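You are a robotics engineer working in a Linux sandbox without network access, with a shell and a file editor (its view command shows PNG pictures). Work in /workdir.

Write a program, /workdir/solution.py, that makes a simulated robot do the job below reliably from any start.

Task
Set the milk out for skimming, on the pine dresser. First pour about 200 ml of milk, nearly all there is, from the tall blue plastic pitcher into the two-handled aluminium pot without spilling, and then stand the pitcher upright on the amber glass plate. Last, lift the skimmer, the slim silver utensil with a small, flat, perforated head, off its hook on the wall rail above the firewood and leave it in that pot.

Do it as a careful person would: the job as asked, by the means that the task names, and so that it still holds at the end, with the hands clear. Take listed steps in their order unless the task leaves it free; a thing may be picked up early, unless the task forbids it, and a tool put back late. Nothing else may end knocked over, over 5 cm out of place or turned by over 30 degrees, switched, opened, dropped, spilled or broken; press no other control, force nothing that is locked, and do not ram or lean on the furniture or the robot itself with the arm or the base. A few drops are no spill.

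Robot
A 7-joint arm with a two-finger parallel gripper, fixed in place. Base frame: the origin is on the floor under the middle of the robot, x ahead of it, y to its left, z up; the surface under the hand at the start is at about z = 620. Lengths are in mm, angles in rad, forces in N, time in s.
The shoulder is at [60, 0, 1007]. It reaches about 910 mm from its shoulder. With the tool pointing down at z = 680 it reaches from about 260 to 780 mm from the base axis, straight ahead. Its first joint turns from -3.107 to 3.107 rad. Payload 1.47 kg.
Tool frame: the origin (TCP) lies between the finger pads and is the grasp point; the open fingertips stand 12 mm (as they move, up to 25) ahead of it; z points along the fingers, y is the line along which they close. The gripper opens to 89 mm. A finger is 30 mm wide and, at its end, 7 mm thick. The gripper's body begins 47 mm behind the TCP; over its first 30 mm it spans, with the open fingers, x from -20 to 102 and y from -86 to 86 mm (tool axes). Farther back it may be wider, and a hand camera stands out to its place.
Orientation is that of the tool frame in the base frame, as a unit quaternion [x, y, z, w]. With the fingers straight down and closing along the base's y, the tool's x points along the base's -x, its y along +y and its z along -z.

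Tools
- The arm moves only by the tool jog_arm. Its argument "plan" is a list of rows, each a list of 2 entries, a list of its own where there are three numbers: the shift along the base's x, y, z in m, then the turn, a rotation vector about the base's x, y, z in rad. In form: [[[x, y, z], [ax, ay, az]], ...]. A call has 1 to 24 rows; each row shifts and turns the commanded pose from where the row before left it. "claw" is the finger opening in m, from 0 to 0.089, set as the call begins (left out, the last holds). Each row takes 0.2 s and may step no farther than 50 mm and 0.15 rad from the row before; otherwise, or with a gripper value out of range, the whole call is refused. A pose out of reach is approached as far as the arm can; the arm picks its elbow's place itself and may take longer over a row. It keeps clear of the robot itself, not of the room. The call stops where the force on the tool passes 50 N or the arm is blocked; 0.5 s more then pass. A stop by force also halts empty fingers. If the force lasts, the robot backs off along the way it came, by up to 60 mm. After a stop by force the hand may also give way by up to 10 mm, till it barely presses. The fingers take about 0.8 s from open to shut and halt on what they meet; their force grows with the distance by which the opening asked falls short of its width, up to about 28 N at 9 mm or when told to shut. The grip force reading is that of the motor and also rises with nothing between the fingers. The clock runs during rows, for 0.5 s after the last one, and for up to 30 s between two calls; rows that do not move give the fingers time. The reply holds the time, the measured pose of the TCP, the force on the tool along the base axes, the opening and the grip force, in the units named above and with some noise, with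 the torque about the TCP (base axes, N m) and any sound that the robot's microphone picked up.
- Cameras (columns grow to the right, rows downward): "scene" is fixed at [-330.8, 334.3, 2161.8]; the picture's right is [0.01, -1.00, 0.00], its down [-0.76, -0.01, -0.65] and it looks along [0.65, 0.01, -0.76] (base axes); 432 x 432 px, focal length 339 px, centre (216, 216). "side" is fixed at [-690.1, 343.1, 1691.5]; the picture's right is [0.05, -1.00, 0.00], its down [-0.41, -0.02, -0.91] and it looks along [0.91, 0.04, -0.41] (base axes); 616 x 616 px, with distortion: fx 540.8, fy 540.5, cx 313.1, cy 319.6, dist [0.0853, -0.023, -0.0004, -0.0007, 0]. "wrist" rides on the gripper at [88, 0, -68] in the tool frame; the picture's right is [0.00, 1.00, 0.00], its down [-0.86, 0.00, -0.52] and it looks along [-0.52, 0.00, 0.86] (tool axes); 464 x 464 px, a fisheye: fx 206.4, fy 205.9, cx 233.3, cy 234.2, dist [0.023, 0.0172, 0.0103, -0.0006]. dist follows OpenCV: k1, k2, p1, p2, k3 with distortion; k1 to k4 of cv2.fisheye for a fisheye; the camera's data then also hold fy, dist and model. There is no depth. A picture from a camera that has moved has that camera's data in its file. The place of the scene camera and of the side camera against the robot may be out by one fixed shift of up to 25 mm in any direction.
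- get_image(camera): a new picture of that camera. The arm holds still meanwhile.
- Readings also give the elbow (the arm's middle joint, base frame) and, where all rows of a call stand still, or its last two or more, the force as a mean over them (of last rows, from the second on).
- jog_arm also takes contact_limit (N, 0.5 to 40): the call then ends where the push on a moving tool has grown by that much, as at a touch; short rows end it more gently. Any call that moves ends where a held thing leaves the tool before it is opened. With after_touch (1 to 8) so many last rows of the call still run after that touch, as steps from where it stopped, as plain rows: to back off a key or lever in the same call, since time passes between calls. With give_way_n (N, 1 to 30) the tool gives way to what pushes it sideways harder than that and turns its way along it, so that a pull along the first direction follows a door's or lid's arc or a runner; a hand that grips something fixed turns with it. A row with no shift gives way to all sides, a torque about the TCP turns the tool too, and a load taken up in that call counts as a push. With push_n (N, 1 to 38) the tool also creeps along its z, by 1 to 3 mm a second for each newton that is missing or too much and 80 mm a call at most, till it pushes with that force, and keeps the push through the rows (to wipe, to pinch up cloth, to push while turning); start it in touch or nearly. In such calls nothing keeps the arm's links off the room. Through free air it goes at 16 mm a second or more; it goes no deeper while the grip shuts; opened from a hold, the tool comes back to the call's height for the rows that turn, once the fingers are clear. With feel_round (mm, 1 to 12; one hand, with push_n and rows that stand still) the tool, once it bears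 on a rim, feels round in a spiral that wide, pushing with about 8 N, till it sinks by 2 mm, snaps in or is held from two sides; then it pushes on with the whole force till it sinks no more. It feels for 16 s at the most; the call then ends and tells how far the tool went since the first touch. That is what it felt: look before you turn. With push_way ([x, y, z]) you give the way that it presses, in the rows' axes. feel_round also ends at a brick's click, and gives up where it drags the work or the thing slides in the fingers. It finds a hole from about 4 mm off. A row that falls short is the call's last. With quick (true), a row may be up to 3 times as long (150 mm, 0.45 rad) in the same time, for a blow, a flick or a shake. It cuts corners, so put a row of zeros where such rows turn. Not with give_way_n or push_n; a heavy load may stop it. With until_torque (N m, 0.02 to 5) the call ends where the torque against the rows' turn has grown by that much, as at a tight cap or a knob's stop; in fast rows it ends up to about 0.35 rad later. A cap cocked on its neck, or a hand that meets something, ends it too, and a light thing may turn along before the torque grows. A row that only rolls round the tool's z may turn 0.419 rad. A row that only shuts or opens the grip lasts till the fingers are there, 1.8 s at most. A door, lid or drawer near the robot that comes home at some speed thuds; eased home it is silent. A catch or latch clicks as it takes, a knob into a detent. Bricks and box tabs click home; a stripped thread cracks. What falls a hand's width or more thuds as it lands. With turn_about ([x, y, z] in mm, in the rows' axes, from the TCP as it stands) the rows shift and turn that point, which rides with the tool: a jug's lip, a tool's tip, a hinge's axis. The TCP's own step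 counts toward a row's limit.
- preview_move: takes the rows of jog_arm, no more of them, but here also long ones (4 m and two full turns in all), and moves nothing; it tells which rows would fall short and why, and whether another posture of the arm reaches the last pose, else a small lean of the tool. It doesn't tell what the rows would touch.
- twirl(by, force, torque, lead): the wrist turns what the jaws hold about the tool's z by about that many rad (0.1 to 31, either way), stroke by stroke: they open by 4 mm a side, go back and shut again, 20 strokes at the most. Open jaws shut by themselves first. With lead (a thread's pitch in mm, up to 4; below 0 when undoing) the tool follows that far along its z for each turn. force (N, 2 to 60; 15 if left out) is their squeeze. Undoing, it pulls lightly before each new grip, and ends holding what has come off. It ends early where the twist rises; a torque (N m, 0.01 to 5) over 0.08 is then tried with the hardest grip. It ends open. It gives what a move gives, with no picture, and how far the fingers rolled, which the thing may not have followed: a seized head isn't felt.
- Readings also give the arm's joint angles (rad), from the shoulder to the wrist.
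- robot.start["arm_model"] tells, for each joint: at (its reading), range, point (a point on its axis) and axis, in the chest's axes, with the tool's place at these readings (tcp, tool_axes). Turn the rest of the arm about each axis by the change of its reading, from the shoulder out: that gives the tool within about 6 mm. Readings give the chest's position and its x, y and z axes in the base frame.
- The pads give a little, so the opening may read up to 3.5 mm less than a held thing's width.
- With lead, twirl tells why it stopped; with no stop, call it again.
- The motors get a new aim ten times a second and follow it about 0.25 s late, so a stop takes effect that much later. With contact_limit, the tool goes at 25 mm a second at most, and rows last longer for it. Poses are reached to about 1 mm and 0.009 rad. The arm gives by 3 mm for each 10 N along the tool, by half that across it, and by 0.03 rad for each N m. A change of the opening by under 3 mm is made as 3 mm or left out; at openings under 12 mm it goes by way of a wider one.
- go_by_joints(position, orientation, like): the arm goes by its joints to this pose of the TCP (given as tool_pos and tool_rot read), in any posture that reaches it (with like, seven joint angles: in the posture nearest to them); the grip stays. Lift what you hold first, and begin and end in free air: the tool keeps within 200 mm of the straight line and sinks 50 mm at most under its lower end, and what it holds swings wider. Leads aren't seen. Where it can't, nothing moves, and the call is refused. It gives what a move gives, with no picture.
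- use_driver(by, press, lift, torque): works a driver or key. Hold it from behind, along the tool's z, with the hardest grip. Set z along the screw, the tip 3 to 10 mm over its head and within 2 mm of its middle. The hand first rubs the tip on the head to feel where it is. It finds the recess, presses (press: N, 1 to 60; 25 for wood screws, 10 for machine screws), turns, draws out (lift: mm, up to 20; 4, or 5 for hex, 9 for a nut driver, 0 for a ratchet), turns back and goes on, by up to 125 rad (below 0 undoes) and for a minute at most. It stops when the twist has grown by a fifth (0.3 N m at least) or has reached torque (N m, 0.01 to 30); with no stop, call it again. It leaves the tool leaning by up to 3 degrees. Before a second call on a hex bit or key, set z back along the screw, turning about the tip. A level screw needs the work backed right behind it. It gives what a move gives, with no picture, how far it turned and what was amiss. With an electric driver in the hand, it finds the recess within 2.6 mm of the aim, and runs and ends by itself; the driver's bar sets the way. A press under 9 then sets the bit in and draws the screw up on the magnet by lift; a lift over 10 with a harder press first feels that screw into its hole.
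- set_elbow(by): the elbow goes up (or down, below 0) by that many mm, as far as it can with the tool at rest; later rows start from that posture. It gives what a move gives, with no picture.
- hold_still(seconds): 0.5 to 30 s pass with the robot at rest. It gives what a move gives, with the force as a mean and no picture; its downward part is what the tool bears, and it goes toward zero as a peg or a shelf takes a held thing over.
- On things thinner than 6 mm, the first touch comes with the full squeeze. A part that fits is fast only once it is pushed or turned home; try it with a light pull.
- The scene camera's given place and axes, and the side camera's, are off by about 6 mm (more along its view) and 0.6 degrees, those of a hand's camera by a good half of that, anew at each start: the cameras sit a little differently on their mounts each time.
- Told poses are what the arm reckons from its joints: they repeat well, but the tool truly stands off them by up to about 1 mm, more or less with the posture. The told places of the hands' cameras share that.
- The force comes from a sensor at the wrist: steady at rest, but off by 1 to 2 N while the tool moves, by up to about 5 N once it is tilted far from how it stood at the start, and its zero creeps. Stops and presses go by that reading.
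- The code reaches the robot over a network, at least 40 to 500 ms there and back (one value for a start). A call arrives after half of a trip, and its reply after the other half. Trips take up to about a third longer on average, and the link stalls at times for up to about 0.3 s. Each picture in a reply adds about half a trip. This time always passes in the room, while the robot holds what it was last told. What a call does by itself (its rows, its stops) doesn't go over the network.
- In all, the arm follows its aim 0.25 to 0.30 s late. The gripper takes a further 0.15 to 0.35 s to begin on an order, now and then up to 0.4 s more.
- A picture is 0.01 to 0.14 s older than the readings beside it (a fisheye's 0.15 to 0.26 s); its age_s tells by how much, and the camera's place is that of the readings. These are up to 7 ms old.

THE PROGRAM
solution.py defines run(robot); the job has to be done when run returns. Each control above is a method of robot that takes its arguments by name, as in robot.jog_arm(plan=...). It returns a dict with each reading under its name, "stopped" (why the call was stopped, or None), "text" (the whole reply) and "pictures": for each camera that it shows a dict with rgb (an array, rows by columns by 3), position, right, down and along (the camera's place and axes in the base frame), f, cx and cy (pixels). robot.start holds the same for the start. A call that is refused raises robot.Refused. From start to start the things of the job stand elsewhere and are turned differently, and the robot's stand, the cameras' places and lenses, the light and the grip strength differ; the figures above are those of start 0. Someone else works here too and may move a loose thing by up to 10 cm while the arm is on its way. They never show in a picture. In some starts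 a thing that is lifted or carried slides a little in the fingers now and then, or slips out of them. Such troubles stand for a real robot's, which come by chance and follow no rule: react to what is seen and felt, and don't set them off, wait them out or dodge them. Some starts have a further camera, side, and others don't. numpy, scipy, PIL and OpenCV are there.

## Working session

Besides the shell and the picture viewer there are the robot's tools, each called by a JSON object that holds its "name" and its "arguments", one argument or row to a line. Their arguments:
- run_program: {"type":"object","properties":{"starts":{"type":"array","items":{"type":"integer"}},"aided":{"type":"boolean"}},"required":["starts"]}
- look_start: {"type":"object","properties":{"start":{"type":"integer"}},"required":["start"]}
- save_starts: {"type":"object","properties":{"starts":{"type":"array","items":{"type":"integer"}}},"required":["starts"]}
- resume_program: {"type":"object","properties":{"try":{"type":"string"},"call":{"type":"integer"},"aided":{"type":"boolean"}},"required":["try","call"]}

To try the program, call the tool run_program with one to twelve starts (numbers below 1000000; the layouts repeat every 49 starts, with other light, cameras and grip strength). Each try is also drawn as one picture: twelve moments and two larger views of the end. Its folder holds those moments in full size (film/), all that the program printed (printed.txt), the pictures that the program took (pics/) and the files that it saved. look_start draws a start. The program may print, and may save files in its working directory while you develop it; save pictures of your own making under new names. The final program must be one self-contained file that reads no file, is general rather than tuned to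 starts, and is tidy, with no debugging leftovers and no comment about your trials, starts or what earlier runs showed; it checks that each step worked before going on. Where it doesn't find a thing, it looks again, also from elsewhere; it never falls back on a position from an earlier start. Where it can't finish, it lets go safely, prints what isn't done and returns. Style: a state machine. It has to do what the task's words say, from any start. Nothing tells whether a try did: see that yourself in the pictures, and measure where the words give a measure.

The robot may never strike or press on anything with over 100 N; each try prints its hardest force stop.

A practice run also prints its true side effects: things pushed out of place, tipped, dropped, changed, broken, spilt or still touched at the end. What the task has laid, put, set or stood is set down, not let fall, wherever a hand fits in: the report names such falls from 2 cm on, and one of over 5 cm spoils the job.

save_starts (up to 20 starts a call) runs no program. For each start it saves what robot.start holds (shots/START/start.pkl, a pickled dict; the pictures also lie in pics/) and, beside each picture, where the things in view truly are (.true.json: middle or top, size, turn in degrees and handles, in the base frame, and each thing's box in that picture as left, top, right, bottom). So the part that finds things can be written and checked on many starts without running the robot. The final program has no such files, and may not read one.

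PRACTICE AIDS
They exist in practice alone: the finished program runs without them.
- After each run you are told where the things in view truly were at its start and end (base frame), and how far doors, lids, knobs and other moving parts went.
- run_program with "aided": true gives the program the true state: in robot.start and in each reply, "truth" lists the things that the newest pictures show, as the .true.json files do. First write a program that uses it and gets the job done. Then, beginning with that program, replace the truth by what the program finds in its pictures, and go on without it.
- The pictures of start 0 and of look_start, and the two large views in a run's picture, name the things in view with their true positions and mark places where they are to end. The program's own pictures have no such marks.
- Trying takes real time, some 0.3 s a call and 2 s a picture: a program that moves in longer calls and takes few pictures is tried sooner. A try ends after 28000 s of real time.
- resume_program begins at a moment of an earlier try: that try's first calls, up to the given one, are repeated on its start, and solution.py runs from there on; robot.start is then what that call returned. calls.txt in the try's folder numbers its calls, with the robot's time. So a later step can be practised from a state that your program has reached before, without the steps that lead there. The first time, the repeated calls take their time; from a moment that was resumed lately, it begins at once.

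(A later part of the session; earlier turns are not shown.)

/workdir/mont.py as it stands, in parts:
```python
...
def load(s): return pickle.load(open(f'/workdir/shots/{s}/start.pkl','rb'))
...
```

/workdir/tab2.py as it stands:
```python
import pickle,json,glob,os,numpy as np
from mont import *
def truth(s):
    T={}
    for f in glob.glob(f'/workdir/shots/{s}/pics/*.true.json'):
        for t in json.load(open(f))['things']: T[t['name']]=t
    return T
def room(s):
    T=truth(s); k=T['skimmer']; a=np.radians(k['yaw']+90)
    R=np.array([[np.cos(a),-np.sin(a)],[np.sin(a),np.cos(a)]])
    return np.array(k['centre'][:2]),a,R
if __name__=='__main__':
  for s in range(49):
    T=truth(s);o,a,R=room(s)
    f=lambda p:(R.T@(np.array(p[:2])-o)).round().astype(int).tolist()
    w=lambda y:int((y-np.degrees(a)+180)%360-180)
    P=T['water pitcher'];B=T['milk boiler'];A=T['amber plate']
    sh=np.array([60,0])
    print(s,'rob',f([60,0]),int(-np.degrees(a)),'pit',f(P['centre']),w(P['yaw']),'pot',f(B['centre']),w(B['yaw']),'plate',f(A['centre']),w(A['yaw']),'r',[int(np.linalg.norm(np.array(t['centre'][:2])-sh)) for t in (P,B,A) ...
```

```bash
cd /workdir && cat src/40_arm.py src/50_job.py aided_vision.py mock.py
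```

```text
# ---------------------------------------------------------------- the robot

STILL = [[0, 0, 0], [0, 0, 0]]


class Trouble(Exception):
    """A step has not worked."""


class Arm:
    """The robot's controls, with its latest readings."""

    def __init__(self, robot):
        self.robot, self.reply = robot, robot.start
        self.mount_error = np.zeros(3)

    @property
    def pose(self):
        return Pose(self.reply["tool_pos"], Rotation.from_quat(self.reply["tool_rot"]).as_matrix())

    @property
    def joints(self):
        return np.array(self.reply["joint angles"], float)

    @property
    def opening(self):
        return self.reply["gripper_width"]

    def jog(self, rows, **options):
        """Sends the rows; False if the arm was stopped on its way."""
        for i in range(0, len(rows), 24):
            self.reply = self.robot.jog_arm(plan=rows[i:i + 24], **options)
            if self.reply["stopped"]:
                return False
        return True

    def attempt(self, path, step=40.0, turn=0.12, **options):
        """Moves through these poses, by at most step (mm) and turn (rad) a row; False if stopped."""
        p, R = densify([self.pose, *path], step, turn)
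        spins = Rotation.from_matrix(R[1:] @ R[:-1].transpose(0, 2, 1)).as_rotvec()
        return self.jog([[d.tolist(), w.tolist()] for d, w in zip(np.diff(p, axis=0) / 1000, spins)], **options)

    def follow(self, path, step=40.0, turn=0.12, **options):
        if not self.attempt(path, step, turn, **options):
            raise Trouble(f"the arm stopped: {self.reply['stopped']}")

    def settle(self, goal):
        """Takes out what is left of the error after a move."""
        if np.linalg.norm(self.pose.p - goal.p) > 0.8 or np.linalg.norm(self.pose.turn_to(goal)) > 0.008:
            self.follow([goal], 10.0, 0.05)

    def set_opening(self, mm):
        self.jog([STILL] * 6, claw=mm / 1000)

    def wait(self, seconds):
        self.reply = self.robot.hold_still(seconds=seconds)

    def load(self, count):
        """The downward force on the tool. Its offset changes with each move, so many are averaged."""
        forces = []
        for i in range(count):
            self.jog([[[0, 0, 0.001 * (-1) ** i], [0, 0, 0]]] + [STILL] * 3)
            forces.append(-self.reply.get("mean force", self.reply["wrist_force"])[2])
        return float(np.mean(forces))

    def look(self, camera="wrist"):
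        picture = self.robot.get_image(camera=camera)["pictures"][camera]
        return View(picture, self.pose, self.opening, self.mount_error) if camera == "wrist" else View(picture)


# ---------------------------------------------------------------- grips and paths

MILK_ML, NEWTON_PER_ML = 200.0, 0.0101
RIM_DEPTH, CARRY_HEIGHT, HOVER = 20.0, 45.0, 55.0
WEIGH_TILT = 55.0
# By tilt (degrees): how far the lip stays short of the pot's middle, and how high over its rim.
LIP_PATH = np.array([(0, 140, 57), (30, 108, 57), (45, 78, 57), (60, 32, 57), (75, 27, 47), (90, 22, 33),
                     (110, 15, 33)], float)
# The ring's way off its hook: out from the wall, up, and the skimmer's swing (degrees).
UNHOOK_PATH = ((0, 7, 3), (12, 11, 15), (19, 18, 28), (23, 30, 33), (30, 44, 33), (70, 50, 25))


def rim_grip(around, side, lean):
    """The tool in the pitcher's frame, pinching its wall from above."""
    radius = PITCHER_R - 2.8 - 4.0 * abs(lean)
    return pointing(radius * heading(around) + (PITCHER_H - RIM_DEPTH) * UP, around + side * np.pi / 2, lean)


def handle_grip(lean):
    """The tool in the pitcher's frame, pinching the upper corner of its handle."""
    return pointing((HANDLE_OUT + 2, 0, HANDLE_TOP - 3), np.pi, lean)


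class Pour(namedtuple("Pour", "aim way lip extra")):
    """Tipping the pitcher toward the azimuth way, over the place lip of its rim, into a pot at aim."""

    def pitcher(self, tilt):
        short, over = (np.interp(tilt, LIP_PATH[:, 0], LIP_PATH[:, k]) for k in (1, 2))
        lip = level(self.aim, TOP + POT_H + over + self.extra * np.clip(tilt / 90, 0, 1)) - short * heading(self.way)
        return yawed(lip, self.way, rad(tilt)) @ yawed((-PITCHER_R, 0, -PITCHER_H), -self.lip)

    def path(self, grip, first, last, every=5.0):
        tilts = np.linspace(first, last, math.ceil(abs(last - first) / every) + 1)
        return [self.pitcher(t) @ grip for t in tilts]


def leaning_skimmer(pot, way, lean):
    """The skimmer with its tip on the pot's floor and its bar on the rim, leaning toward way."""
    depth = POT_H - 5
    back = depth * math.tan(lean) + 8 / math.cos(lean) - (POT_R - 2)
    return yawed(level(pot, TOP + 7) - back * heading(way), way, lean)


# ---------------------------------------------------------------- the job

class Job:
    """A state machine: each state is a method that does one step, checks it and names the next."""

    def __init__(self, robot):
        self.robot, self.arm, self.model = robot, Arm(robot), ArmModel(robot.start)
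        self.room = self.planner = None
        self.pitcher = self.pot = self.plate = self.skimmer = None
        self.holding = self.grip = self.put_back = self.pouring = None
        self.poured = 0.0
        self.done = {"pour the milk": False, "stand the pitcher on the plate": False,
                     "leave the skimmer in the pot": False}

    def run(self):
        state, troubles = self.find_room, 0
        while state:
            try:
                state = state()
            except (Trouble, self.robot.Refused) as trouble:
                print(f"{state.__name__}: {trouble}")
                raise

    # ---- helpers

    def toward(self, degrees):
        """The azimuth that lies this far to the left of the way to the wall."""
        return azimuth(self.room.R[:, 0]) + rad(degrees)

    def drums(self, pitcher=True):
        """The loose things on the dresser, as obstacles."""
        drums = []
        if self.pot is not None:
            drums += [Drum(self.pot, POT_R - 4, POT_R, TOP, TOP + POT_H),
                      Drum(self.pot, POT_R, POT_HANDLE_R, TOP + 95, TOP + POT_H - 6)]
        if self.plate is not None:
            drums.append(Drum(self.plate, -100, PLATE_R + 4, TOP, TOP + PLATE_H))
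        if pitcher and self.pitcher is not None:
            foot = self.pitcher.p[2]
            drums += [Drum(self.pitcher.p, -100, PITCHER_R, foot, foot + PITCHER_H),
                      Drum(self.pitcher((70, 0, 0)), -100, 20, foot + HANDLE_BOTTOM, foot + HANDLE_TOP + 5)]
        return drums

    def choose(self, options, rules, what):
        ranked = self.planner.rank(self.arm.joints, options, rules)
        if not ranked:
            raise Trouble(f"no clear way {what}")
        return ranked[0][0]

    def travel(self, goals, what, **options):
        """Takes the empty hand to one of these poses, the first ones being preferred."""
        ways = [Option(0.3 * i, [path]) for i, goal in enumerate(goals)
                for path in self.planner.routes(self.arm.pose, goal)]
        way = self.choose(ways, [Rules(self.drums(), balls=OPEN_HAND_BALLS)], what)
        self.arm.follow(way.legs[0][1:], **options)

    def look_down_at(self, place, height):
        """A picture from about straight above this place."""
        out = azimuth(place - self.model.shoulder)
        goals = []
        for turn, lean in itertools.product((0, -35, 35, -70), (32, 45)):
            pose = pointing((0, 0, 0), out + rad(turn), rad(lean))
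            goals.append(pose.shifted(level(place, height) - pose(CAMERA_AT)))
        self.travel(goals, "to look from above", claw=0.089)
        return self.arm.look()

    def lower(self, goal, early, beyond):
        """Lowers the load to the pose goal and on till it touches; returns how high over goal that was."""
        self.arm.follow([goal.shifted(early * UP)], 12.0, 0.06)
        self.arm.attempt([goal.shifted(-beyond * UP)], 2.5, contact_limit=2.5)
        return self.arm.pose.p[2] - goal.p[2]

    def check_hold(self, low, high):
        if not low <= self.arm.opening <= high:
            raise Trouble(f"the fingers stand {self.arm.opening:.1f} mm apart")

    # ---- states

    def find_room(self):
        self.room = locate_room(self.robot.start)
        self.planner = Planner(self.model, self.room)
        return self.survey

    def survey(self):
        goals = [pointing(self.room((10, 260, 1190)), self.toward(turn), rad(lean))
                 for turn, lean in ((20, 32), (45, 32), (0, 32), (20, 45))]
        self.travel(goals, "to look at the dresser", claw=0.089)
        view = self.arm.look()
        self.pitcher, self.pot, self.plate = find_pitcher(view), find_pot(view), find_plate(view)
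        return self.take_by_rim

    def pours(self, start, grip):
        """The ways to pour with this grip, from the tool's pose start."""
        around, camera = azimuth(grip.p), grip.R[:, 0]
        side = np.sign(camera @ heading(around + np.pi / 2))
        options = []
        for gap, way, (aside, extra) in itertools.product((120, 145, 105, 170), range(-135, -14, 15),
                                                          ((0, 0), (18, 0), (0, 20), (18, 20))):
            lip = around - side * rad(gap)
            if abs(wrap(lip)) < rad(50):
                continue
            pour = Pour(self.pot - aside * self.room.R[:, 0], self.toward(way), lip, extra)
            tipping = pour.path(grip, 0, 90, 15.0)
            options += [Option(0.06 * (aside + extra), [path, tipping], pour) for path in turns(start, tipping[0])]
        return options

    def carry_rules(self, grip):
        return Rules(self.drums(pitcher=False), load=grip.inv()(PITCHER_POINTS))

    def plan_rim_grip(self):
        options = []
        for around, side, lean in itertools.product(range(45, 316, 15), (1, -1), (0, 12, -12, 22, -22)):
            grip = rim_grip(rad(around), side, rad(lean))
            goal = self.pitcher @ grip
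            options += [Option((lean / 10) ** 2, [path, [path[-1], goal, goal.shifted(CARRY_HEIGHT * UP)]], grip)
                        for path in turns(self.arm.pose, goal.shifted((HOVER + 10) * UP))]
        rules = [Rules(self.drums(), balls=OPEN_HAND_BALLS), Rules(self.drums(pitcher=False))]
        best = None
        for option, q in self.planner.rank(self.arm.joints, options, rules)[:40]:
            if best and best.cost < option.cost + 3:
                break
            pours = self.planner.rank(q, self.pours(option.legs[1][-1], option.info), [self.carry_rules(option.info)] * 2)
            if pours and (not best or option.cost + pours[0][0].cost < best.cost):
                best = option._replace(cost=option.cost + pours[0][0].cost)
        if not best:
            raise Trouble("no clear way to take the pitcher and pour")
        return best

    def take_by_rim(self):
        self.pitcher = find_pitcher(self.look_down_at(self.pitcher.p, TOP + 390))
        plan = self.plan_rim_grip()
        self.arm.follow(plan.legs[0][1:], claw=0.05)
        seen = find_pitcher(self.arm.look())
        if apart(seen.p, self.pitcher.p) > 7:
            self.pitcher = seen
            return self.take_by_rim
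        goal = plan.legs[1][1]
        self.arm.follow([goal], 10.0, contact_limit=6)
        self.arm.set_opening(0)
        self.check_hold(2.0, 13.0)
        self.holding, self.grip, self.put_back = "pitcher", plan.info, self.pitcher
        self.arm.look()
        self.arm.follow([goal.shifted(CARRY_HEIGHT * UP)], 10.0)
        self.check_hold(2.0, 13.0)
        self.arm.look()
        return self.bring_to_pot

    def bring_to_pot(self):
        plan = self.choose(self.pours(self.arm.pose, self.grip), [self.carry_rules(self.grip)] * 2, "to pour")
        self.pouring = plan.info
        self.arm.follow(plan.legs[0][1:], 20.0, 0.1)
        self.arm.look()
        self.check_hold(2.0, 13.0)
        self.arm.follow(self.pouring.path(self.grip, 0, WEIGH_TILT)[1:], 20.0, 0.09)
        pot = find_pot(self.arm.look())
        self.check_hold(2.0, 13.0)
        if apart(pot, self.pot) > 15:
            self.pot = pot
            self.arm.follow(self.pouring.path(self.grip, WEIGH_TILT, 0)[1:], 20.0, 0.09)
            return self.bring_to_pot
        return self.pour

    def tip_to(self, tilt):
        """Tips the pitcher slowly this far, lets the milk run and tips it back."""
        self.arm.follow(self.pouring.path(self.grip, WEIGH_TILT, 64, 3.0)[1:], 20.0, 0.06)
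        self.arm.follow(self.pouring.path(self.grip, 64, tilt, 0.6)[1:], 20.0, 0.03)
        self.arm.wait(4.0)
        self.arm.follow(self.pouring.path(self.grip, tilt, WEIGH_TILT, 2.5)[1:], 20.0, 0.06)

    def pour(self):
        self.tip_to(88)
        self.arm.follow(self.pouring.path(self.grip, WEIGH_TILT, 0)[1:], 20.0, 0.09)
        self.done["pour the milk"] = True
        return self.park

    def park(self):
        """Stands the pitcher on the dresser with its handle to the room: only a flat hand fits under the shelf."""
        self.arm.look()
        self.check_hold(2.0, 13.0)
        old = self.room.inv()(self.put_back.p)
        options = []
        for dx, dy, turn in itertools.product((0, -30, 30, 60), (0, -40, 40, -80), (10, -5, 25, 40)):
            spot = self.room(level((max(old[0] + dx, 70), old[1] + dy), TOP))
            free = min(apart(spot, self.pot) - POT_HANDLE_R, apart(spot, self.plate) - PLATE_R) - PITCHER_R
            if free < 5:
                continue
            pitcher = yawed(spot, self.toward(180 + turn))
            goal, handle = pitcher @ self.grip, pitcher @ handle_grip(rad(62))
            cost = apart(spot, self.put_back.p) / 60 + (max(0, 35 - free) / 15) ** 2 + abs(turn - 10) / 30
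            cost += max(0, 50 - self.planner.clearance(handle(HAND_BALLS[:, :3]), Rules(self.drums(False))).min() + 40) / 20
            options += [Option(cost, [path, [path[-1], goal, goal.shifted((HOVER + 10) * UP)]], pitcher)
                        for path in turns(self.arm.pose, goal.shifted(CARRY_HEIGHT * UP))]
        plan = self.choose(options, [self.carry_rules(self.grip), Rules(self.drums(pitcher=False))], "to set the pitcher down")
        self.arm.follow(plan.legs[0][1:], 25.0, 0.12)
        self.lower(plan.legs[1][1], 12, 8)
        self.arm.set_opening(40)
        self.holding, self.pitcher = None, plan.info
        self.arm.follow([plan.legs[1][2]], 15.0)
        return self.take_by_handle

    def stands(self, start, grip):
        """The ways to stand the pitcher on the plate with this grip, from the tool's pose start."""
        options = []
        for turn, short in itertools.product(range(-15, 61, 15), (0, 8)):
            goal = yawed(level(self.plate, TOP + 7) - short * self.room.R[:, 0], self.toward(180 + turn)) @ grip
            over, back = goal.shifted(30 * UP), goal.shifted(-60 * goal.R[:, 2] + 5 * UP)
            before = goal.shifted(38 * UP - 110 * heading(self.toward(turn)))
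            options.append(Option(short / 6, [[start, before, over], [over, goal, back]]))
        return options

    def take_by_handle(self):
        self.pitcher = find_pitcher(self.look_down_at(self.pitcher.p, TOP + 390))
        options = []
        for lean in (62, 55, 70, 78):
            grip = handle_grip(rad(lean))
            goal = self.pitcher @ grip
            near, lifted = goal.shifted(-HOVER * goal.R[:, 2]), goal.shifted(CARRY_HEIGHT * UP)
            for via in (0, 60):
                approach = [self.arm.pose, near.shifted(via * UP - 0.5 * via * goal.R[:, 2]), near]
                options += [Option(o.cost + abs(lean - 62) / 20, [approach, [near, goal, lifted], *o.legs], grip)
                            for o in self.stands(lifted, grip)]
        free = Rules(self.drums(pitcher=False))
        plan = self.choose(options, [Rules(self.drums()), free, free, free], "to take the handle")
        self.arm.follow(plan.legs[0][1:], claw=0.045)
        seen = find_pitcher(self.arm.look())
        if apart(seen.p, self.pitcher.p) > 7:
            self.pitcher = seen
            return self.take_by_handle
        _, goal, lifted = plan.legs[1]
        self.arm.follow([goal], 10.0, contact_limit=6)
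        self.arm.set_opening(0)
        self.check_hold(4.0, 14.0)
        self.holding, self.grip, self.put_back = "pitcher", plan.info, self.pitcher
        self.arm.look()
        self.arm.follow([lifted], 10.0)
        self.check_hold(4.0, 14.0)
        self.arm.look()
        return self.stand_on_plate

    def stand_on_plate(self):
        rules = [self.carry_rules(self.grip), Rules(self.drums(pitcher=False))]
        plan = self.choose(self.stands(self.arm.pose, self.grip), rules, "to the plate")
        for pose in plan.legs[0][1:]:
            self.arm.follow([pose], 20.0, 0.1)
            plate = find_plate(self.arm.look())
            self.check_hold(4.0, 14.0)
            if apart(plate, self.plate) > 8:
                self.plate = plate
                return self.stand_on_plate
        _, goal, back = plan.legs[1]
        self.lower(goal, 12, 10)
        self.arm.set_opening(40)
        self.holding, self.pitcher = None, goal @ self.grip.inv()
        self.arm.follow([back], 12.0)
        self.arm.look()
        self.arm.follow([back.shifted(-70 * self.room.R[:, 0])], 25.0)
        self.done["stand the pitcher on the plate"] = True
        return self.find_skimmer

    def find_skimmer(self):
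        goals = [pointing(self.room((x, y, z)), self.toward(turn), rad(lean))
                 for x, y, z, turn, lean in ((170, -470, 1440, -10, 100), (170, -470, 1440, -10, 80), (130, -420, 1420, -20, 95))]
        self.travel(goals, "to look at the rail", claw=0.089)
        self.skimmer = find_skimmer(self.arm.look())
        return self.take_skimmer

    def unhooking(self, grip):
        ring_at = self.skimmer((0, 0, SKIMMER_RING - SKIMMER_TIP))
        return [Pose(ring_at, self.skimmer.R) @ yawed((-out, 0, up), 0, rad(swing))
                @ Pose((0, 0, SKIMMER_TIP - SKIMMER_RING)) @ grip for out, up, swing in UNHOOK_PATH]

    def take_skimmer(self):
        options = []
        for height, lean, turn in itertools.product(range(270, 169, -10), range(70, 121, 10), (0, -10, -18)):
            grip = pointing((0, 0, height), 0, rad(lean)) @ Pose((0, 0, -8))
            goal = self.skimmer @ yawed((0, 0, 0), rad(turn)) @ grip
            near = goal.shifted(-70 * goal.R[:, 2])
            cost = ((270 - height) / 45) ** 2 + ((lean - 70) / 35) ** 2 + (turn / 14) ** 2
            twisted = yawed((0, 0, 0), rad(turn)) @ grip
            options.append(Option(cost, [[self.arm.pose, near], [near, goal, *self.unhooking(twisted)]], (grip, twisted)))
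        plan = self.choose(options, [Rules([], balls=OPEN_HAND_BALLS), Rules([], (WALL, SHELVES))], "to take the skimmer")
        near, goal, *off_hook = plan.legs[1]
        self.arm.follow([near])
        self.arm.look()
        self.arm.follow([goal], 12.0, claw=0.05)
        self.arm.settle(goal)
        self.arm.look()
        self.arm.set_opening(0)
        self.check_hold(9.0, 22.0)
        self.holding, self.grip = "skimmer", plan.info[0]
        self.arm.look()
        self.arm.follow(off_hook, 6.0, 0.04, contact_limit=6)
        self.check_hold(9.0, 22.0)
        self.arm.look()
        return self.bring_skimmer

    def insertions(self):
        """The ways to lean the held skimmer in the pot: (cost, poses from over the pot to its floor)."""
        for way, lean in itertools.product(range(-30, 181, 15), (42, 36, 30)):
            rest = leaning_skimmer(self.pot, self.toward(way), rad(lean))
            inside = yawed(level(self.pot, TOP + 60) - 15 * heading(self.toward(way)), self.toward(way), rad(20))
            above = yawed(level(self.pot, TOP + POT_H + 30), self.toward(way), rad(20))
            near = rest.shifted(14 * UP + 3 * heading(self.toward(way)))
            yield (42 - lean) / 6, [p @ self.grip for p in (above, inside, near, rest)]

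    def bring_skimmer(self):
        away = self.arm.pose.shifted(-70 * self.room.R[:, 0] - 30 * UP)
        load = self.grip.inv()(SKIMMER_POINTS)
        options = []
        for cost, tail in self.insertions():
            back = tail[-1].shifted(-50 * tail[-1].R[:, 2] + 15 * UP)
            for x, z in itertools.product((60, 170), (1330, 1430)):
                tip = self.room((x, -120, z - self.grip.p[2]))
                middle = Rotation.from_rotvec(away.turn_to(tail[0]) / 2).as_matrix() @ away.R
                via = Pose(level(tip, z), middle)
                options.append(Option(cost, [[self.arm.pose, away], [away, via, tail[0].shifted(25 * UP), tail[0]], tail + [back]]))
        rules = [Rules([], (WALL, SHELVES)), Rules(self.drums(), load=load), Rules(self.drums())]
        plan = self.choose(options, rules, "to the pot")
        self.arm.follow(plan.legs[0][1:] + plan.legs[1][1:], 30.0, 0.1)
        pot = find_pot(self.arm.look())
        self.check_hold(9.0, 22.0)
        _, inside, near, rest, back = plan.legs[2]
        self.arm.follow([inside], 15.0, 0.06)
        self.arm.look()
        self.lower(rest, 14, 12)
        self.arm.look()
        self.arm.set_opening(40)
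        self.holding = None
        self.arm.follow([back], 12.0)
        self.arm.look()
        self.look_down_at(self.pot, TOP + 450)
        self.done["leave the skimmer in the pot"] = True
        return None


def run(robot):
    Job(robot).run()

# ---- practice only: the true state in place of vision
import pickle
CAMERA_AT=np.array([88.,0,-68])
TRUTH={}; LOG=[]
class View:
    def __init__(s,picture,tool=None,opening=None,mount_error=None): s.picture=picture
def note(reply):
    for t in reply.get('truth') or []:
        o=TRUTH.get(t['name']); TRUTH[t['name']]=t
def locate_room(start):
    note(start); k=TRUTH['skimmer']; return yawed((*k['centre'][:2],0),rad(k['yaw']+90))@Pose((-402,520,0))
def find_pitcher(v):
    t=TRUTH['water pitcher']; h=rad(t['yaw']); return yawed(level(t['centre'],t['foot_top_z'][0])-19.5*heading(h),h)
def find_pot(v): return level(TRUTH['milk boiler']['centre'],TOP)
def find_plate(v): return level(TRUTH['amber plate']['centre'],TOP)
def find_skimmer(v):
    t=TRUTH['skimmer']; return yawed(level(t['centre'],SKIMMER_TIP),rad(t['yaw']+90))
"""Kinematic stand-in for the robot: checks the planning on the saved layouts."""
import sys,time,io,contextlib
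G={}
exec(''.join(open(f).read() for f in ['src/10_geometry.py','src/20_planner.py','aided_vision.py','src/40_arm.py','src/50_job.py']),G); globals().update(G)
import tab2
from mont import load
np.set_printoptions(precision=2,suppress=True,linewidth=170)
class Mock:
    class Refused(Exception): pass
    def __init__(s,n):
        s.start=load(n); s.start['truth']=list(tab2.truth(n).values()); s.m=ArmModel(s.start); s.q=np.array(s.m.at)[None]; s.w=89; s.calls=0; s.pics=0
    def rep(s,**k):
        p,R,_,_=s.m.forward(s.q); s.calls+=1
        return {'tool_pos':p[0],'tool_rot':Rotation.from_matrix(R[0]).as_quat(),'joint angles':s.q[0],'gripper_width':s.w,'stopped':None,'wrist_force':[0,0,0],**k}
    def jog_arm(s,plan,claw=None,**k):
        if claw is not None: s.w=claw*1000 or 10
        p,R,_,_=s.m.forward(s.q)
        for d,w in plan:
            assert np.linalg.norm(d)<=.05 and np.linalg.norm(w)<=.15
            for _ in range(3):
                p=p+np.array(d)*1000/3; R=Rotation.from_rotvec(np.array(w)/3).as_matrix()@R
                for _ in range(2): s.q,off=s.m.step_toward(s.q,p,R)
        return s.rep()
    def hold_still(s,seconds): return s.rep()
    def get_image(s,camera): s.pics+=1; return {'pictures':{camera:None}}
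class J(Job):
    def choose(s,o,r,what):
        c=Job.choose(s,o,r,what); s.out.append(f'{what.split()[1][:4]}{what.split()[-1][:3]} {c.cost:.0f}'); return c
    def plan_rim_grip(s):
        c=Job.plan_rim_grip(s); s.out.append(f'RIM {c.cost:.0f} lean{np.degrees(np.arccos(-c.info.R[2,2])):.0f}'); return c
    def park(s):
        n=Job.park(s); G['TRUTH']['water pitcher']=dict(centre=s.pitcher((19.5,0,70)),yaw=np.degrees(azimuth(s.pitcher.R[:,0])),foot_top_z=[TOP,0]); return n
    def bring_skimmer(s):
        s.out.append(f'[h{s.grip.p[2]:.0f} l{np.degrees(np.arccos(-s.grip.R[2,2])):.0f}]'); return Job.bring_skimmer(s)
if __name__=='__main__':
  for n in [int(x) for x in sys.argv[1:]] or range(49):
    t0=time.time(); r=Mock(n); G['TRUTH'].clear(); j=J(r); j.out=[]
    try:
        with contextlib.redirect_stdout(io.StringIO()): j.run()
    except Trouble as e: j.out.append('FAIL '+str(e)+str(r.q[0]))
    print(n,' '.join(j.out),f'{time.time()-t0:.0f}s',flush=True)
```

```bash
cd /workdir && cat m1.txt m2.txt | cut -c1-230; cat cam.py mont.py tab2.py showlog.py; ls runs/*; ls start0 start0/pics
```

```text
0 lookdre 0 lookabo 0 RIM 5 lean0 pourpou 1 FAIL no clear way to set the pitcher down[-0.2  -0.72  1.41  1.76  0.7   1.53 -0.97] 2s
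1 lookdre 0 lookabo 0 RIM 8 lean12 pourpou 3 FAIL no clear way to set the pitcher down[ 0.31  0.63  0.95  1.29 -0.54  1.26  0.17] 2s
2 lookdre 0 lookabo 0 RIM 7 lean12 pourpou 2 setdow 1 lookabo 0 takehan 3 thepla 1 lookrai 0 takeski 16 [h166 l120] FAIL no clear way to the pot[ 1.6  -1.05 -1.    1.07 -0.94  0.65 -0.26] 4s
3 lookdre 0 lookabo 0 RIM 6 lean0 pourpou 2 FAIL no clear way to set the pitcher down[-1.58 -0.77  2.13  1.03  0.63  1.62 -0.82] 2s
4 lookdre 0 lookabo 0 RIM 5 lean0 pourpou 2 setdow 0 lookabo 0 takehan 3 thepla 1 lookrai 0 takeski 12 [h206 l120] FAIL no clear way to the pot[ 1.31 -0.66 -1.31  1.16 -0.28  0.42 -0.47] 8s
5 lookdre 0 lookabo 0 RIM 6 lean12 pourpou 1 setdow 0 lookabo 0 takehan 3 thepla 1 lookrai 0 takeski 12 [h177 l110] FAIL no clear way to the pot[ 1.46 -0.8  -1.07  1.18 -0.79  0.71 -0.08] 5s
6 lookdre 0 lookabo 0 RIM 6 lean0 pourpou 3 setdow 0 lookabo 0 takehan 4 thepla 1 lookrai 0 takeski 11 [h177 l110] FAIL no clear way to the pot[ 1.44 -0.96 -0.89  1.15 -0.94  0.88 -0.12] 5s
7 lookdre 0 lookabo 0 RIM 4 lean0 pourpou 1 setdow 1 lookabo 1 takehan 3 thepla 1 lookrai 0 takeski 10 [h197 l110] thepot 5 lookabo 0 6s
8 lookdre 0 lookabo 0 RIM 5 lean0 pourpou 2 setdow 0 lookabo 0 takehan 3 thepla 1 lookrai 0 takeski 14 [h176 l120] FAIL no clear way to the pot[ 1.27 -0.58 -1.48  1.15  0.22  0.44 -0.85] 3s
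9 lookdre 0 lookabo 0 RIM 5 lean0 pourpou 1 setdow 1 lookabo 0 takehan 3 thepla 1 lookrai 0 takeski 13 [h186 l120] FAIL no clear way to the pot[ 1.27 -0.7  -1.28  1.17 -0.01  0.52 -0.67] 3s
10 lookdre 0 lookabo 0 RIM 4 lean0 pourpou 1 setdow 2 lookabo 1 takehan 3 thepla 1 lookrai 0 takeski 18 [h186 l120] FAIL no clear way to the pot[ 1.63 -0.27 -2.3   1.01  1.01  0.65 -1.16] 3s
11 lookdre 0 lookabo 0 RIM 4 lean0 pourpou 1 setdow 0 lookabo 0 takehan 3 thepla 1 lookrai 0 takeski 15 [h176 l120] FAIL no clear way to the pot[ 1.32 -0.76 -1.31  1.15 -0.29  0.44 -0.56] 3s
12 lookdre 0 lookabo 0 RIM 5 lean0 pourpou 1 setdow 0 lookabo 1 takehan 22 thepla 7 lookrai 1 takeski 15 [h166 l120] FAIL no clear way to the pot[-0.08  0.22 -0.07  1.03  1.39  0.79 -1.29] 3s
13 lookdre 0 lookabo 0 RIM 6 lean0 pourpou 2 FAIL no clear way to set the pitcher down[ 0.17  0.69 -0.14  0.87  0.09  1.58 -0.46] 2s
14 lookdre 0 lookabo 0 RIM 6 lean0 pourpou 3 setdow 0 lookabo 0 takehan 3 thepla 1 lookrai 0 takeski 15 [h176 l120] FAIL no clear way to the pot[ 1.27 -0.62 -1.45  1.15  0.11  0.43 -0.79] 8s
15 lookdre 0 lookabo 0 RIM 5 lean0 pourpou 1 setdow 0 lookabo 1 takehan 3 thepla 1 lookrai 0 takeski 11 [h206 l120] thepot 13 lookabo 0 4s
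16 lookdre 0 lookabo 0 RIM 5 lean0 pourpou 1 FAIL no clear way to set the pitcher down[ 0.41 -0.51  0.62  2.24  0.3   1.34 -0.68] 2s
17 lookdre 0 lookabo 0 RIM 5 lean0 pourpou 1 setdow 2 lookabo 0 takehan 7 thepla 3 lookrai 0 takeski 15 [h166 l120] FAIL no clear way to the pot[ 0.11  0.23 -0.33  1.03  1.47  0.83 -1.29] 4s
18 lookdre 0 lookabo 0 RIM 5 lean0 pourpou 1 setdow 1 lookabo 0 takehan 3 thepla 1 lookrai 0 takeski 15 [h176 l120] FAIL no clear way to the pot[ 1.3  -0.71 -1.36  1.15 -0.14  0.43 -0.65] 4s
19 lookdre 0 lookabo 0 RIM 5 lean0 pourpou 2 FAIL no clear way to set the pitcher down[ 0.1   0.26  1.1   1.68 -0.24  1.34 -0.33] 2s
20 lookdre 0 lookabo 0 RIM 4 lean0 pourpou 1 setdow 0 lookabo 0 takehan 5 thepla 1 lookrai 0 takeski 13 [h167 l110] FAIL no clear way to the pot[ 0.72 -0.99 -0.9   1.13 -1.21  0.86 -0.05] 4s
21 lookdre 0 lookabo 0 RIM 4 lean0 pourpou 1 setdow 1 lookabo 1 takehan 5 thepla 1 lookrai 0 takeski 14 [h177 l110] FAIL no clear way to the pot[ 1.33 -0.15 -2.02  1.12  0.81  0.74 -0.94] 5s
22 lookdre 0 lookabo 0 RIM 8 lean12 pourpou 3 setdow 1 lookabo 1 takehan 3 thepla 1 lookrai 0 takeski 8 [h217 l110] thepot 1 lookabo 0 5s
23 lookdre 0 lookabo 0 RIM 4 lean0 pourpou 1 setdow 1 lookabo 0 takehan 3 thepla 1 lookrai 0 takeski 14 [h176 l120] FAIL no clear way to the pot[ 1.26 -0.52 -1.55  1.14  0.38  0.45 -0.93] 3s
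24 lookdre 0 lookabo 0 RIM 5 lean0 pourpou 1 setdow 0 lookabo 0 takehan 4 thepla 1 lookrai 0 takeski 13 [h206 l120] thepot 16 lookabo 0 5s
25 lookdre 0 lookabo 0 RIM 5 lean0 pourpou 1 FAIL no clear way to set the pitcher down[ 0.29  0.24  0.93  1.66 -0.2   1.34 -0.32] 2s
26 lookdre 0 lookabo 0 RIM 5 lean0 pourpou 1 setdow 1 lookabo 1 takehan 3 thepla 1 lookrai 0 takeski 13 [h167 l110] FAIL no clear way to the pot[ 0.56 -0.81 -1.12  1.16 -0.79  0.68 -0.17] 5s
27 lookdre 0 lookabo 0 RIM 10 lean0 pourpou 6 setdow 2 lookabo 0 FAIL no clear way to take the handle[ 0.32 -1.    0.76  2.16  1.    1.36 -0.72] 4s
28 lookdre 0 lookabo 0 RIM 5 lean0 pourpou 1 FAIL no clear way to set the pitcher down[ 0.44  0.09 -0.06  1.75  0.01  1.3  -0.41] 1s
29 lookdre 0 lookabo 0 RIM 6 lean0 pourpou 3 setdow 0 lookabo 1 takehan 4 thepla 1 lookrai 0 takeski 12 [h206 l120] FAIL no clear way to the pot[-0.39  0.13 -0.52  1.07  1.36  0.76 -1.18] 3s
30 lookdre 0 lookabo 0 RIM 5 lean0 pourpou 2 setdow 0 lookabo 0 takehan 3 thepla 1 lookrai 0 takeski 14 [h176 l120] FAIL no clear way to the pot[ 1.27 -0.58 -1.49  1.15  0.23  0.44 -0.85] 2s
31 lookdre 0 lookabo 0 RIM 4 lean0 pourpou 1 setdow 0 lookabo 0 takehan 3 thepla 1 lookrai 0 takeski 14 [h167 l110] FAIL no clear way to the pot[ 0.59 -0.85 -1.08  1.15 -0.88  0.72 -0.14] 3s
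32 lookdre 0 lookabo 0 RIM 5 lean0 pourpou 1 FAIL no clear way to set the pitcher down[ 0.22 -0.34  0.69  2.11  0.22  1.3  -0.75] 1s
33 lookdre 0 lookabo 0 RIM 4 lean0 pourpou 1 setdow 2 lookabo 1 takehan 3 thepla 1 lookrai 0 takeski 14 [h176 l120] FAIL no clear way to the pot[ 1.28 -0.45 -1.65  1.13  0.56  0.49 -1.02] 3s
34 lookdre 0 lookabo 0 RIM 4 lean0 pourpou 1 setdow 0 lookabo 0 takehan 6 thepla 4 lookrai 1 takeski 13 [h206 l120] thepot 9 lookabo 0 4s
35 lookdre 0 lookabo 0 RIM 4 lean0 pourpou 1 setdow 0 lookabo 0 takehan 11 thepla 2 lookrai 0 takeski 15 [h166 l120] FAIL no clear way to the pot[-0.02  0.22 -0.15  1.03  1.42  0.8  -1.29] 3s
36 lookdre 0 lookabo 0 RIM 5 lean0 pourpou 1 setdow 1 lookabo 1 takehan 3 thepla 1 lookrai 0 takeski 17 [h176 l120] FAIL no clear way to the pot[ 0.77 -1.04 -1.    1.05 -1.09  0.64 -0.22] 4s
37 lookdre 0 lookabo 0 RIM 5 lean0 pourpou 1 setdow 0 lookabo 0 takehan 3 thepla 1 lookrai 0 takeski 13 [h167 l110] FAIL no clear way to the pot[ 0.7  -0.97 -0.92  1.13 -1.17  0.84 -0.06] 3s
38 lookdre 0 lookabo 0 RIM 5 lean0 pourpou 2 setdow 0 lookabo 1 takehan 4 thepla 1 lookrai 1 takeski 10 [h197 l110] thepot 5 lookabo 0 4s
39 lookdre 0 lookabo 0 RIM 6 lean0 pourpou 2 setdow 2 lookabo 1 takehan 3 thepla 1 lookrai 0 FAIL no clear way to take the skimmer[ 0.26 -1.28 -0.93  1.78 -1.34  0.36  0.22] 3s
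40 lookdre 0 lookabo 0 RIM 4 lean0 pourpou 1 setdow 0 lookabo 0 takehan 3 thepla 1 lookrai 0 takeski 14 [h176 l120] FAIL no clear way to the pot[ 1.27 -0.5  -1.58  1.14  0.44  0.46 -0.96] 3s
41 lookdre 0 lookabo 0 RIM 5 lean0 pourpou 1 setdow 1 lookabo 2 takehan 3 thepla 1 lookrai 0 takeski 11 [h206 l120] thepot 9 lookabo 1 4s
42 lookdre 0 lookabo 0 RIM 5 lean0 pourpou 1 setdow 1 lookabo 0 takehan 3 thepla 1 lookrai 0 takeski 15 [h176 l120] FAIL no clear way to the pot[ 1.29 -0.69 -1.38  1.15 -0.08  0.43 -0.68] 3s
43 lookdre 0 lookabo 0 RIM 5 lean0 pourpou 1 setdow 1 lookabo 0 takehan 3 thepla 1 lookrai 0 takeski 15 [h176 l120] FAIL no clear way to the pot[ 1.3  -0.72 -1.35  1.15 -0.17  0.43 -0.63] 4s
44 lookdre 0 lookabo 0 RIM 5 lean0 pourpou 1 setdow 1 lookabo 1 takehan 3 thepla 1 lookrai 0 takeski 15 [h176 l120] FAIL no clear way to the pot[ 1.62 -0.23 -2.35  1.07  1.12  0.67 -1.23] 5s
45 lookdre 0 lookabo 0 RIM 6 lean0 pourpou 3 setdow 0 lookabo 0 takehan 3 thepla 1 lookrai 0 takeski 14 [h176 l120] FAIL no clear way to the pot[ 1.27 -0.49 -1.59  1.14  0.45  0.47 -0.97] 5s
46 lookdre 0 lookabo 0 RIM 5 lean0 pourpou 1 setdow 0 lookabo 0 takehan 3 thepla 1 lookrai 0 takeski 16 [h167 l110] FAIL no clear way to the pot[ 0.6  -0.86 -1.07  1.15 -0.9   0.72 -0.14] 5s
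47 lookdre 0 lookabo 0 RIM 4 lean0 pourpou 1 setdow 1 lookabo 1 takehan 3 thepla 1 lookrai 0 takeski 13 [h196 l120] FAIL no clear way to the pot[ 0.56 -0.72 -1.27  1.19 -0.48  0.4  -0.34] 5s
48 lookdre 0 lookabo 0 RIM 4 lean0 pourpou 1 setdow 0 lookabo 0 takehan 7 thepla 3 lookrai 0 takeski 15 [h166 l120] FAIL no clear way to the pot[ 0.25  0.24 -0.52  1.03  1.54  0.86 -1.29] 5s
import numpy as np, cv2
class Cam:
    def __init__(s,pic):
        s.rgb=pic['rgb']; s.o=np.array(pic['position'],float)
        A=np.column_stack([pic['right'],pic['down'],pic['along']]).astype(float); u,_,vt=np.linalg.svd(A); s.A=u@vt
        s.f=np.array([pic['f'],pic.get('fy',pic['f'])]); s.c=np.array([pic['cx'],pic['cy']]); s.model=pic.get('model'); s.k=np.array(pic.get('dist',[0]*5),float)
    def project(s,P):
        q=(np.asarray(P,float)-s.o)@s.A; k=s.k
        if s.model=='fisheye':
            r=np.hypot(q[...,0],q[...,1]); t=np.arctan2(r,q[...,2]); t2=t*t
            g=t*(1+t2*(k[0]+t2*(k[1]+t2*(k[2]+t2*k[3]))))/np.maximum(r,1e-9); xy=q[...,:2]*g[...,None]
        else:
            xy=q[...,:2]/np.maximum(q[...,2:],1e-6); r2=(xy**2).sum(-1,keepdims=True); xy=xy*(1+r2*(k[0]+r2*k[1]))
        return xy*s.f+s.c
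    def ray(s,uv):
        xy=(np.asarray(uv,float)-s.c)/s.f; k=s.k
        if s.model=='fisheye':
            rd=np.maximum(np.linalg.norm(xy,axis=-1),1e-9); t=rd.copy()
            for _ in range(12): t2=t*t; t=rd/(1+t2*(k[0]+t2*(k[1]+t2*(k[2]+t2*k[3]))))
            q=np.concatenate([xy*(np.sin(t)/rd)[...,None],np.cos(t)[...,None]],-1)
        else:
            u=xy.copy()
            for _ in range(8): r2=(u**2).sum(-1,keepdims=True); u=xy/(1+r2*(k[0]+r2*k[1]))
            q=np.concatenate([u,np.ones_like(u[...,:1])],-1); q/=np.linalg.norm(q,axis=-1,keepdims=True)
        return q@s.A.T
    def plane(s,o,eu,ev,us,vs):
        P=np.asarray(o,float)+us[None,:,None]*np.asarray(eu,float)+vs[:,None,None]*np.asarray(ev,float)
        uv=s.project(P).astype(np.float32)
        return cv2.remap(s.rgb,uv[...,0],uv[...,1],cv2.INTER_CUBIC)
def tri(cams,uvs):
    A=np.zeros((3,3));b=np.zeros(3)
    for c,uv in zip(cams,uvs):
        d=c.ray(np.array(uv,float));M=np.eye(3)-np.outer(d,d);A+=M;b+=M@c.o
    P=np.linalg.solve(A,b); return P,[np.round(c.project(P)-uv,1) for c,uv in zip(cams,uvs)]
def grid(im,us,vs,step):
    im=im.copy()
    for i in range(1,len(us)):
        if np.floor(us[i]/step)!=np.floor(us[i-1]/step):
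            im[:,i]=im[:,i]*0.7+np.array([0,75,0]); cv2.putText(im,str(int(round(us[i]/step)*step)),(i+1,im.shape[0]-3),0,0.35,(0,255,0),1)
    for i in range(1,len(vs)):
        if np.floor(vs[i]/step)!=np.floor(vs[i-1]/step):
            im[i]=im[i]*0.7+np.array([0,75,0]); cv2.putText(im,str(int(round(vs[i]/step)*step)),(1,i-1),0,0.35,(0,255,0),1)
    return im
import pickle,sys,numpy as np,cv2
def mont(imgs,cols,labels=None):
    h=max(i.shape[0] for i in imgs);w=max(i.shape[1] for i in imgs)
    rows=(len(imgs)+cols-1)//cols
    M=np.zeros((rows*h,cols*w,3),np.uint8)
    for k,i in enumerate(imgs):
        i=np.ascontiguousarray(i)
        if i.ndim==2: i=np.dstack([i]*3)
        if labels: cv2.putText(i,str(labels[k]),(4,16),0,0.55,(255,255,0),2)
        M[k//cols*h:k//cols*h+i.shape[0],k%cols*w:k%cols*w+i.shape[1]]=i
    return M
def save(p,im): cv2.imwrite(p,im[...,::-1] if im.ndim==3 else im)
def load(s): return pickle.load(open(f'/workdir/shots/{s}/start.pkl','rb'))
if __name__=='__main__':
    cam=sys.argv[1]; ss=[int(x) for x in sys.argv[3:]]
    save(f'v/m_{cam}.png',mont([load(s)['pictures'][cam]['rgb'].copy() for s in ss],int(sys.argv[2]),ss))
import pickle,json,glob,os,numpy as np
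from mont import *
def truth(s):
    T={}
    for f in glob.glob(f'/workdir/shots/{s}/pics/*.true.json'):
        for t in json.load(open(f))['things']: T[t['name']]=t
    return T
def room(s):
    T=truth(s); k=T['skimmer']; a=np.radians(k['yaw']+90)
    R=np.array([[np.cos(a),-np.sin(a)],[np.sin(a),np.cos(a)]])
    return np.array(k['centre'][:2]),a,R
if __name__=='__main__':
  for s in range(49):
    T=truth(s);o,a,R=room(s)
    f=lambda p:(R.T@(np.array(p[:2])-o)).round().astype(int).tolist()
    w=lambda y:int((y-np.degrees(a)+180)%360-180)
    P=T['water pitcher'];B=T['milk boiler'];A=T['amber plate']
    sh=np.array([60,0])
    print(s,'rob',f([60,0]),int(-np.degrees(a)),'pit',f(P['centre']),w(P['yaw']),'pot',f(B['centre']),w(B['yaw']),'plate',f(A['centre']),w(A['yaw']),'r',[int(np.linalg.norm(np.array(t['centre'][:2])-sh)) for t in (P,B,A)], 'h-rel',int((P['yaw']-np.degrees(np.arctan2(P['centre'][1],P['centre'][0]-60))+180)%360-180))
import sys,pickle
from mont import *
L=pickle.load(open(sys.argv[1],'rb')); idx=[int(i) for i in sys.argv[4:]] or range(len(L)); sc=float(sys.argv[3])
save('v/a.png',mont([cv2.resize(L[i]['pic']['rgb'],None,fx=sc,fy=sc,interpolation=cv2.INTER_CUBIC) for i in idx],int(sys.argv[2]),[f"{i} {L[i]['tag']}" for i in idx]))
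runs/004_start19:
calls.txt
film
film.png
log.pkl
pics
printed.txt
solution.py

runs/005_start10:
calls.txt
film
film.png
log.pkl
pics
printed.txt
solution.py

runs/006_start10:
calls.txt
film
film.png
printed.txt
solution.py
start0:
pics

start0/pics:
000_scene.json
000_scene.png
000_side.json
000_side.png
000_wrist.json
000_wrist.png
```

{"name": "look_start", "arguments": {
  "start": 19
}}

```text
t: 0.0
tool_pos: [326.9, -4.9, 1229.5]
tool_rot: [0.0, 1.0, 0.0, 0.0]
wrist_force: [0.0, 0.0, 0.0]
ft_torque: [0.0, 0.0, 0.0]
gripper_width: 88.8
grasp_force: 0.0
joint angles: [1.347, -0.824, -0.562, 1.707, -0.475, 2.121, -2.461]
elbow: [46.1, -186.0, 1239.1]
chest position: [0.1, 0.0, 1007.1]
chest axes: [[1.0, 0.0, 0.0], [0.0, 1.0, 0.0], [0.0, 0.0, 1.0]]
pictures: runs/007_start19/pics/000_scene.png, runs/007_start19/pics/000_wrist.png, runs/007_start19/pics/000_side.png
```

View /workdir/runs/007_start19/pics/000_side.png

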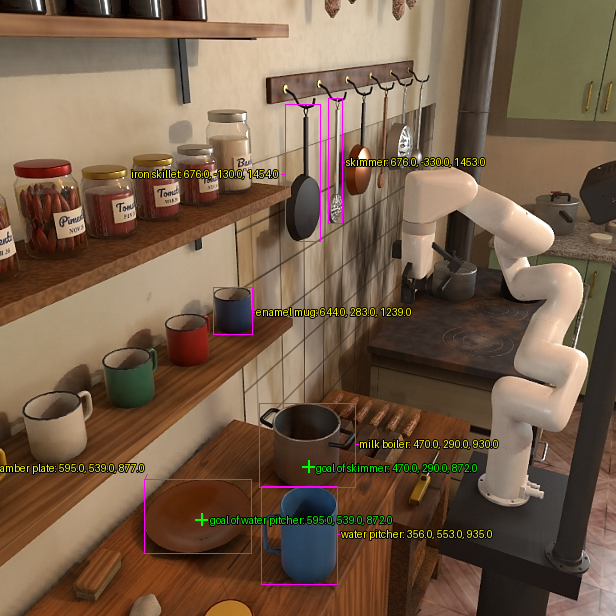

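View /workdir/runs/007_start19/pics/000_scene.png

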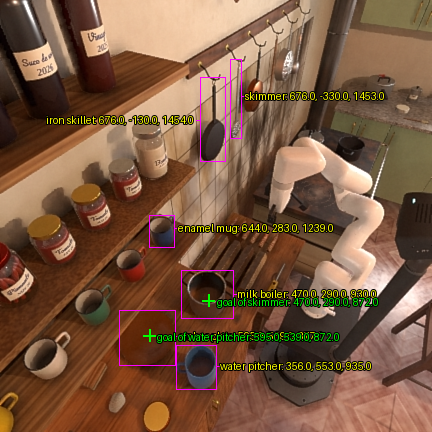

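```bash
cd /workdir && python showlog.py runs/004_start19/log.pkl 4 0.9 && python - <<'E'
from mont import load
import numpy as np
s=load(19); m=s['arm_model']
print(np.round(m['range'],2)); print(np.round(m['point'],0)); print(np.round(m['axis'],2)); print(m['tcp'])
print(s.keys())
E
```

```text
[[-3.05  3.05]
 [-2.02  2.06]
 [-3.05  3.05]
 [-0.05  3.16]
 [-3.05  3.05]
 [-1.66  3.11]
 [-3.05  3.05]]
[[  60.    0.    0.]
 [  60.    0.    0.]
 [  12. -210.  199.]
 [  46. -186.  232.]
 [ 268.  -53.  469.]
 [ 268.  -53.  469.]
 [ 327.   -5.  372.]]
[[ 0.    0.    1.  ]
 [-0.98  0.22  0.  ]
 [-0.16 -0.72  0.68]
 [-0.74  0.54  0.39]
 [ 0.66  0.54  0.52]
 [-0.63  0.78  0.  ]
 [-0.    0.   -1.  ]]
[326.9, -4.9, 222.6]
dict_keys(['stopped', 'text', 't', 'tool_pos', 'tool_rot', 'wrist_force', 'ft_torque', 'gripper_width', 'grasp_force', 'joint angles', 'elbow', 'chest position', 'chest axes', 'pictures', 'arm_model'])
```

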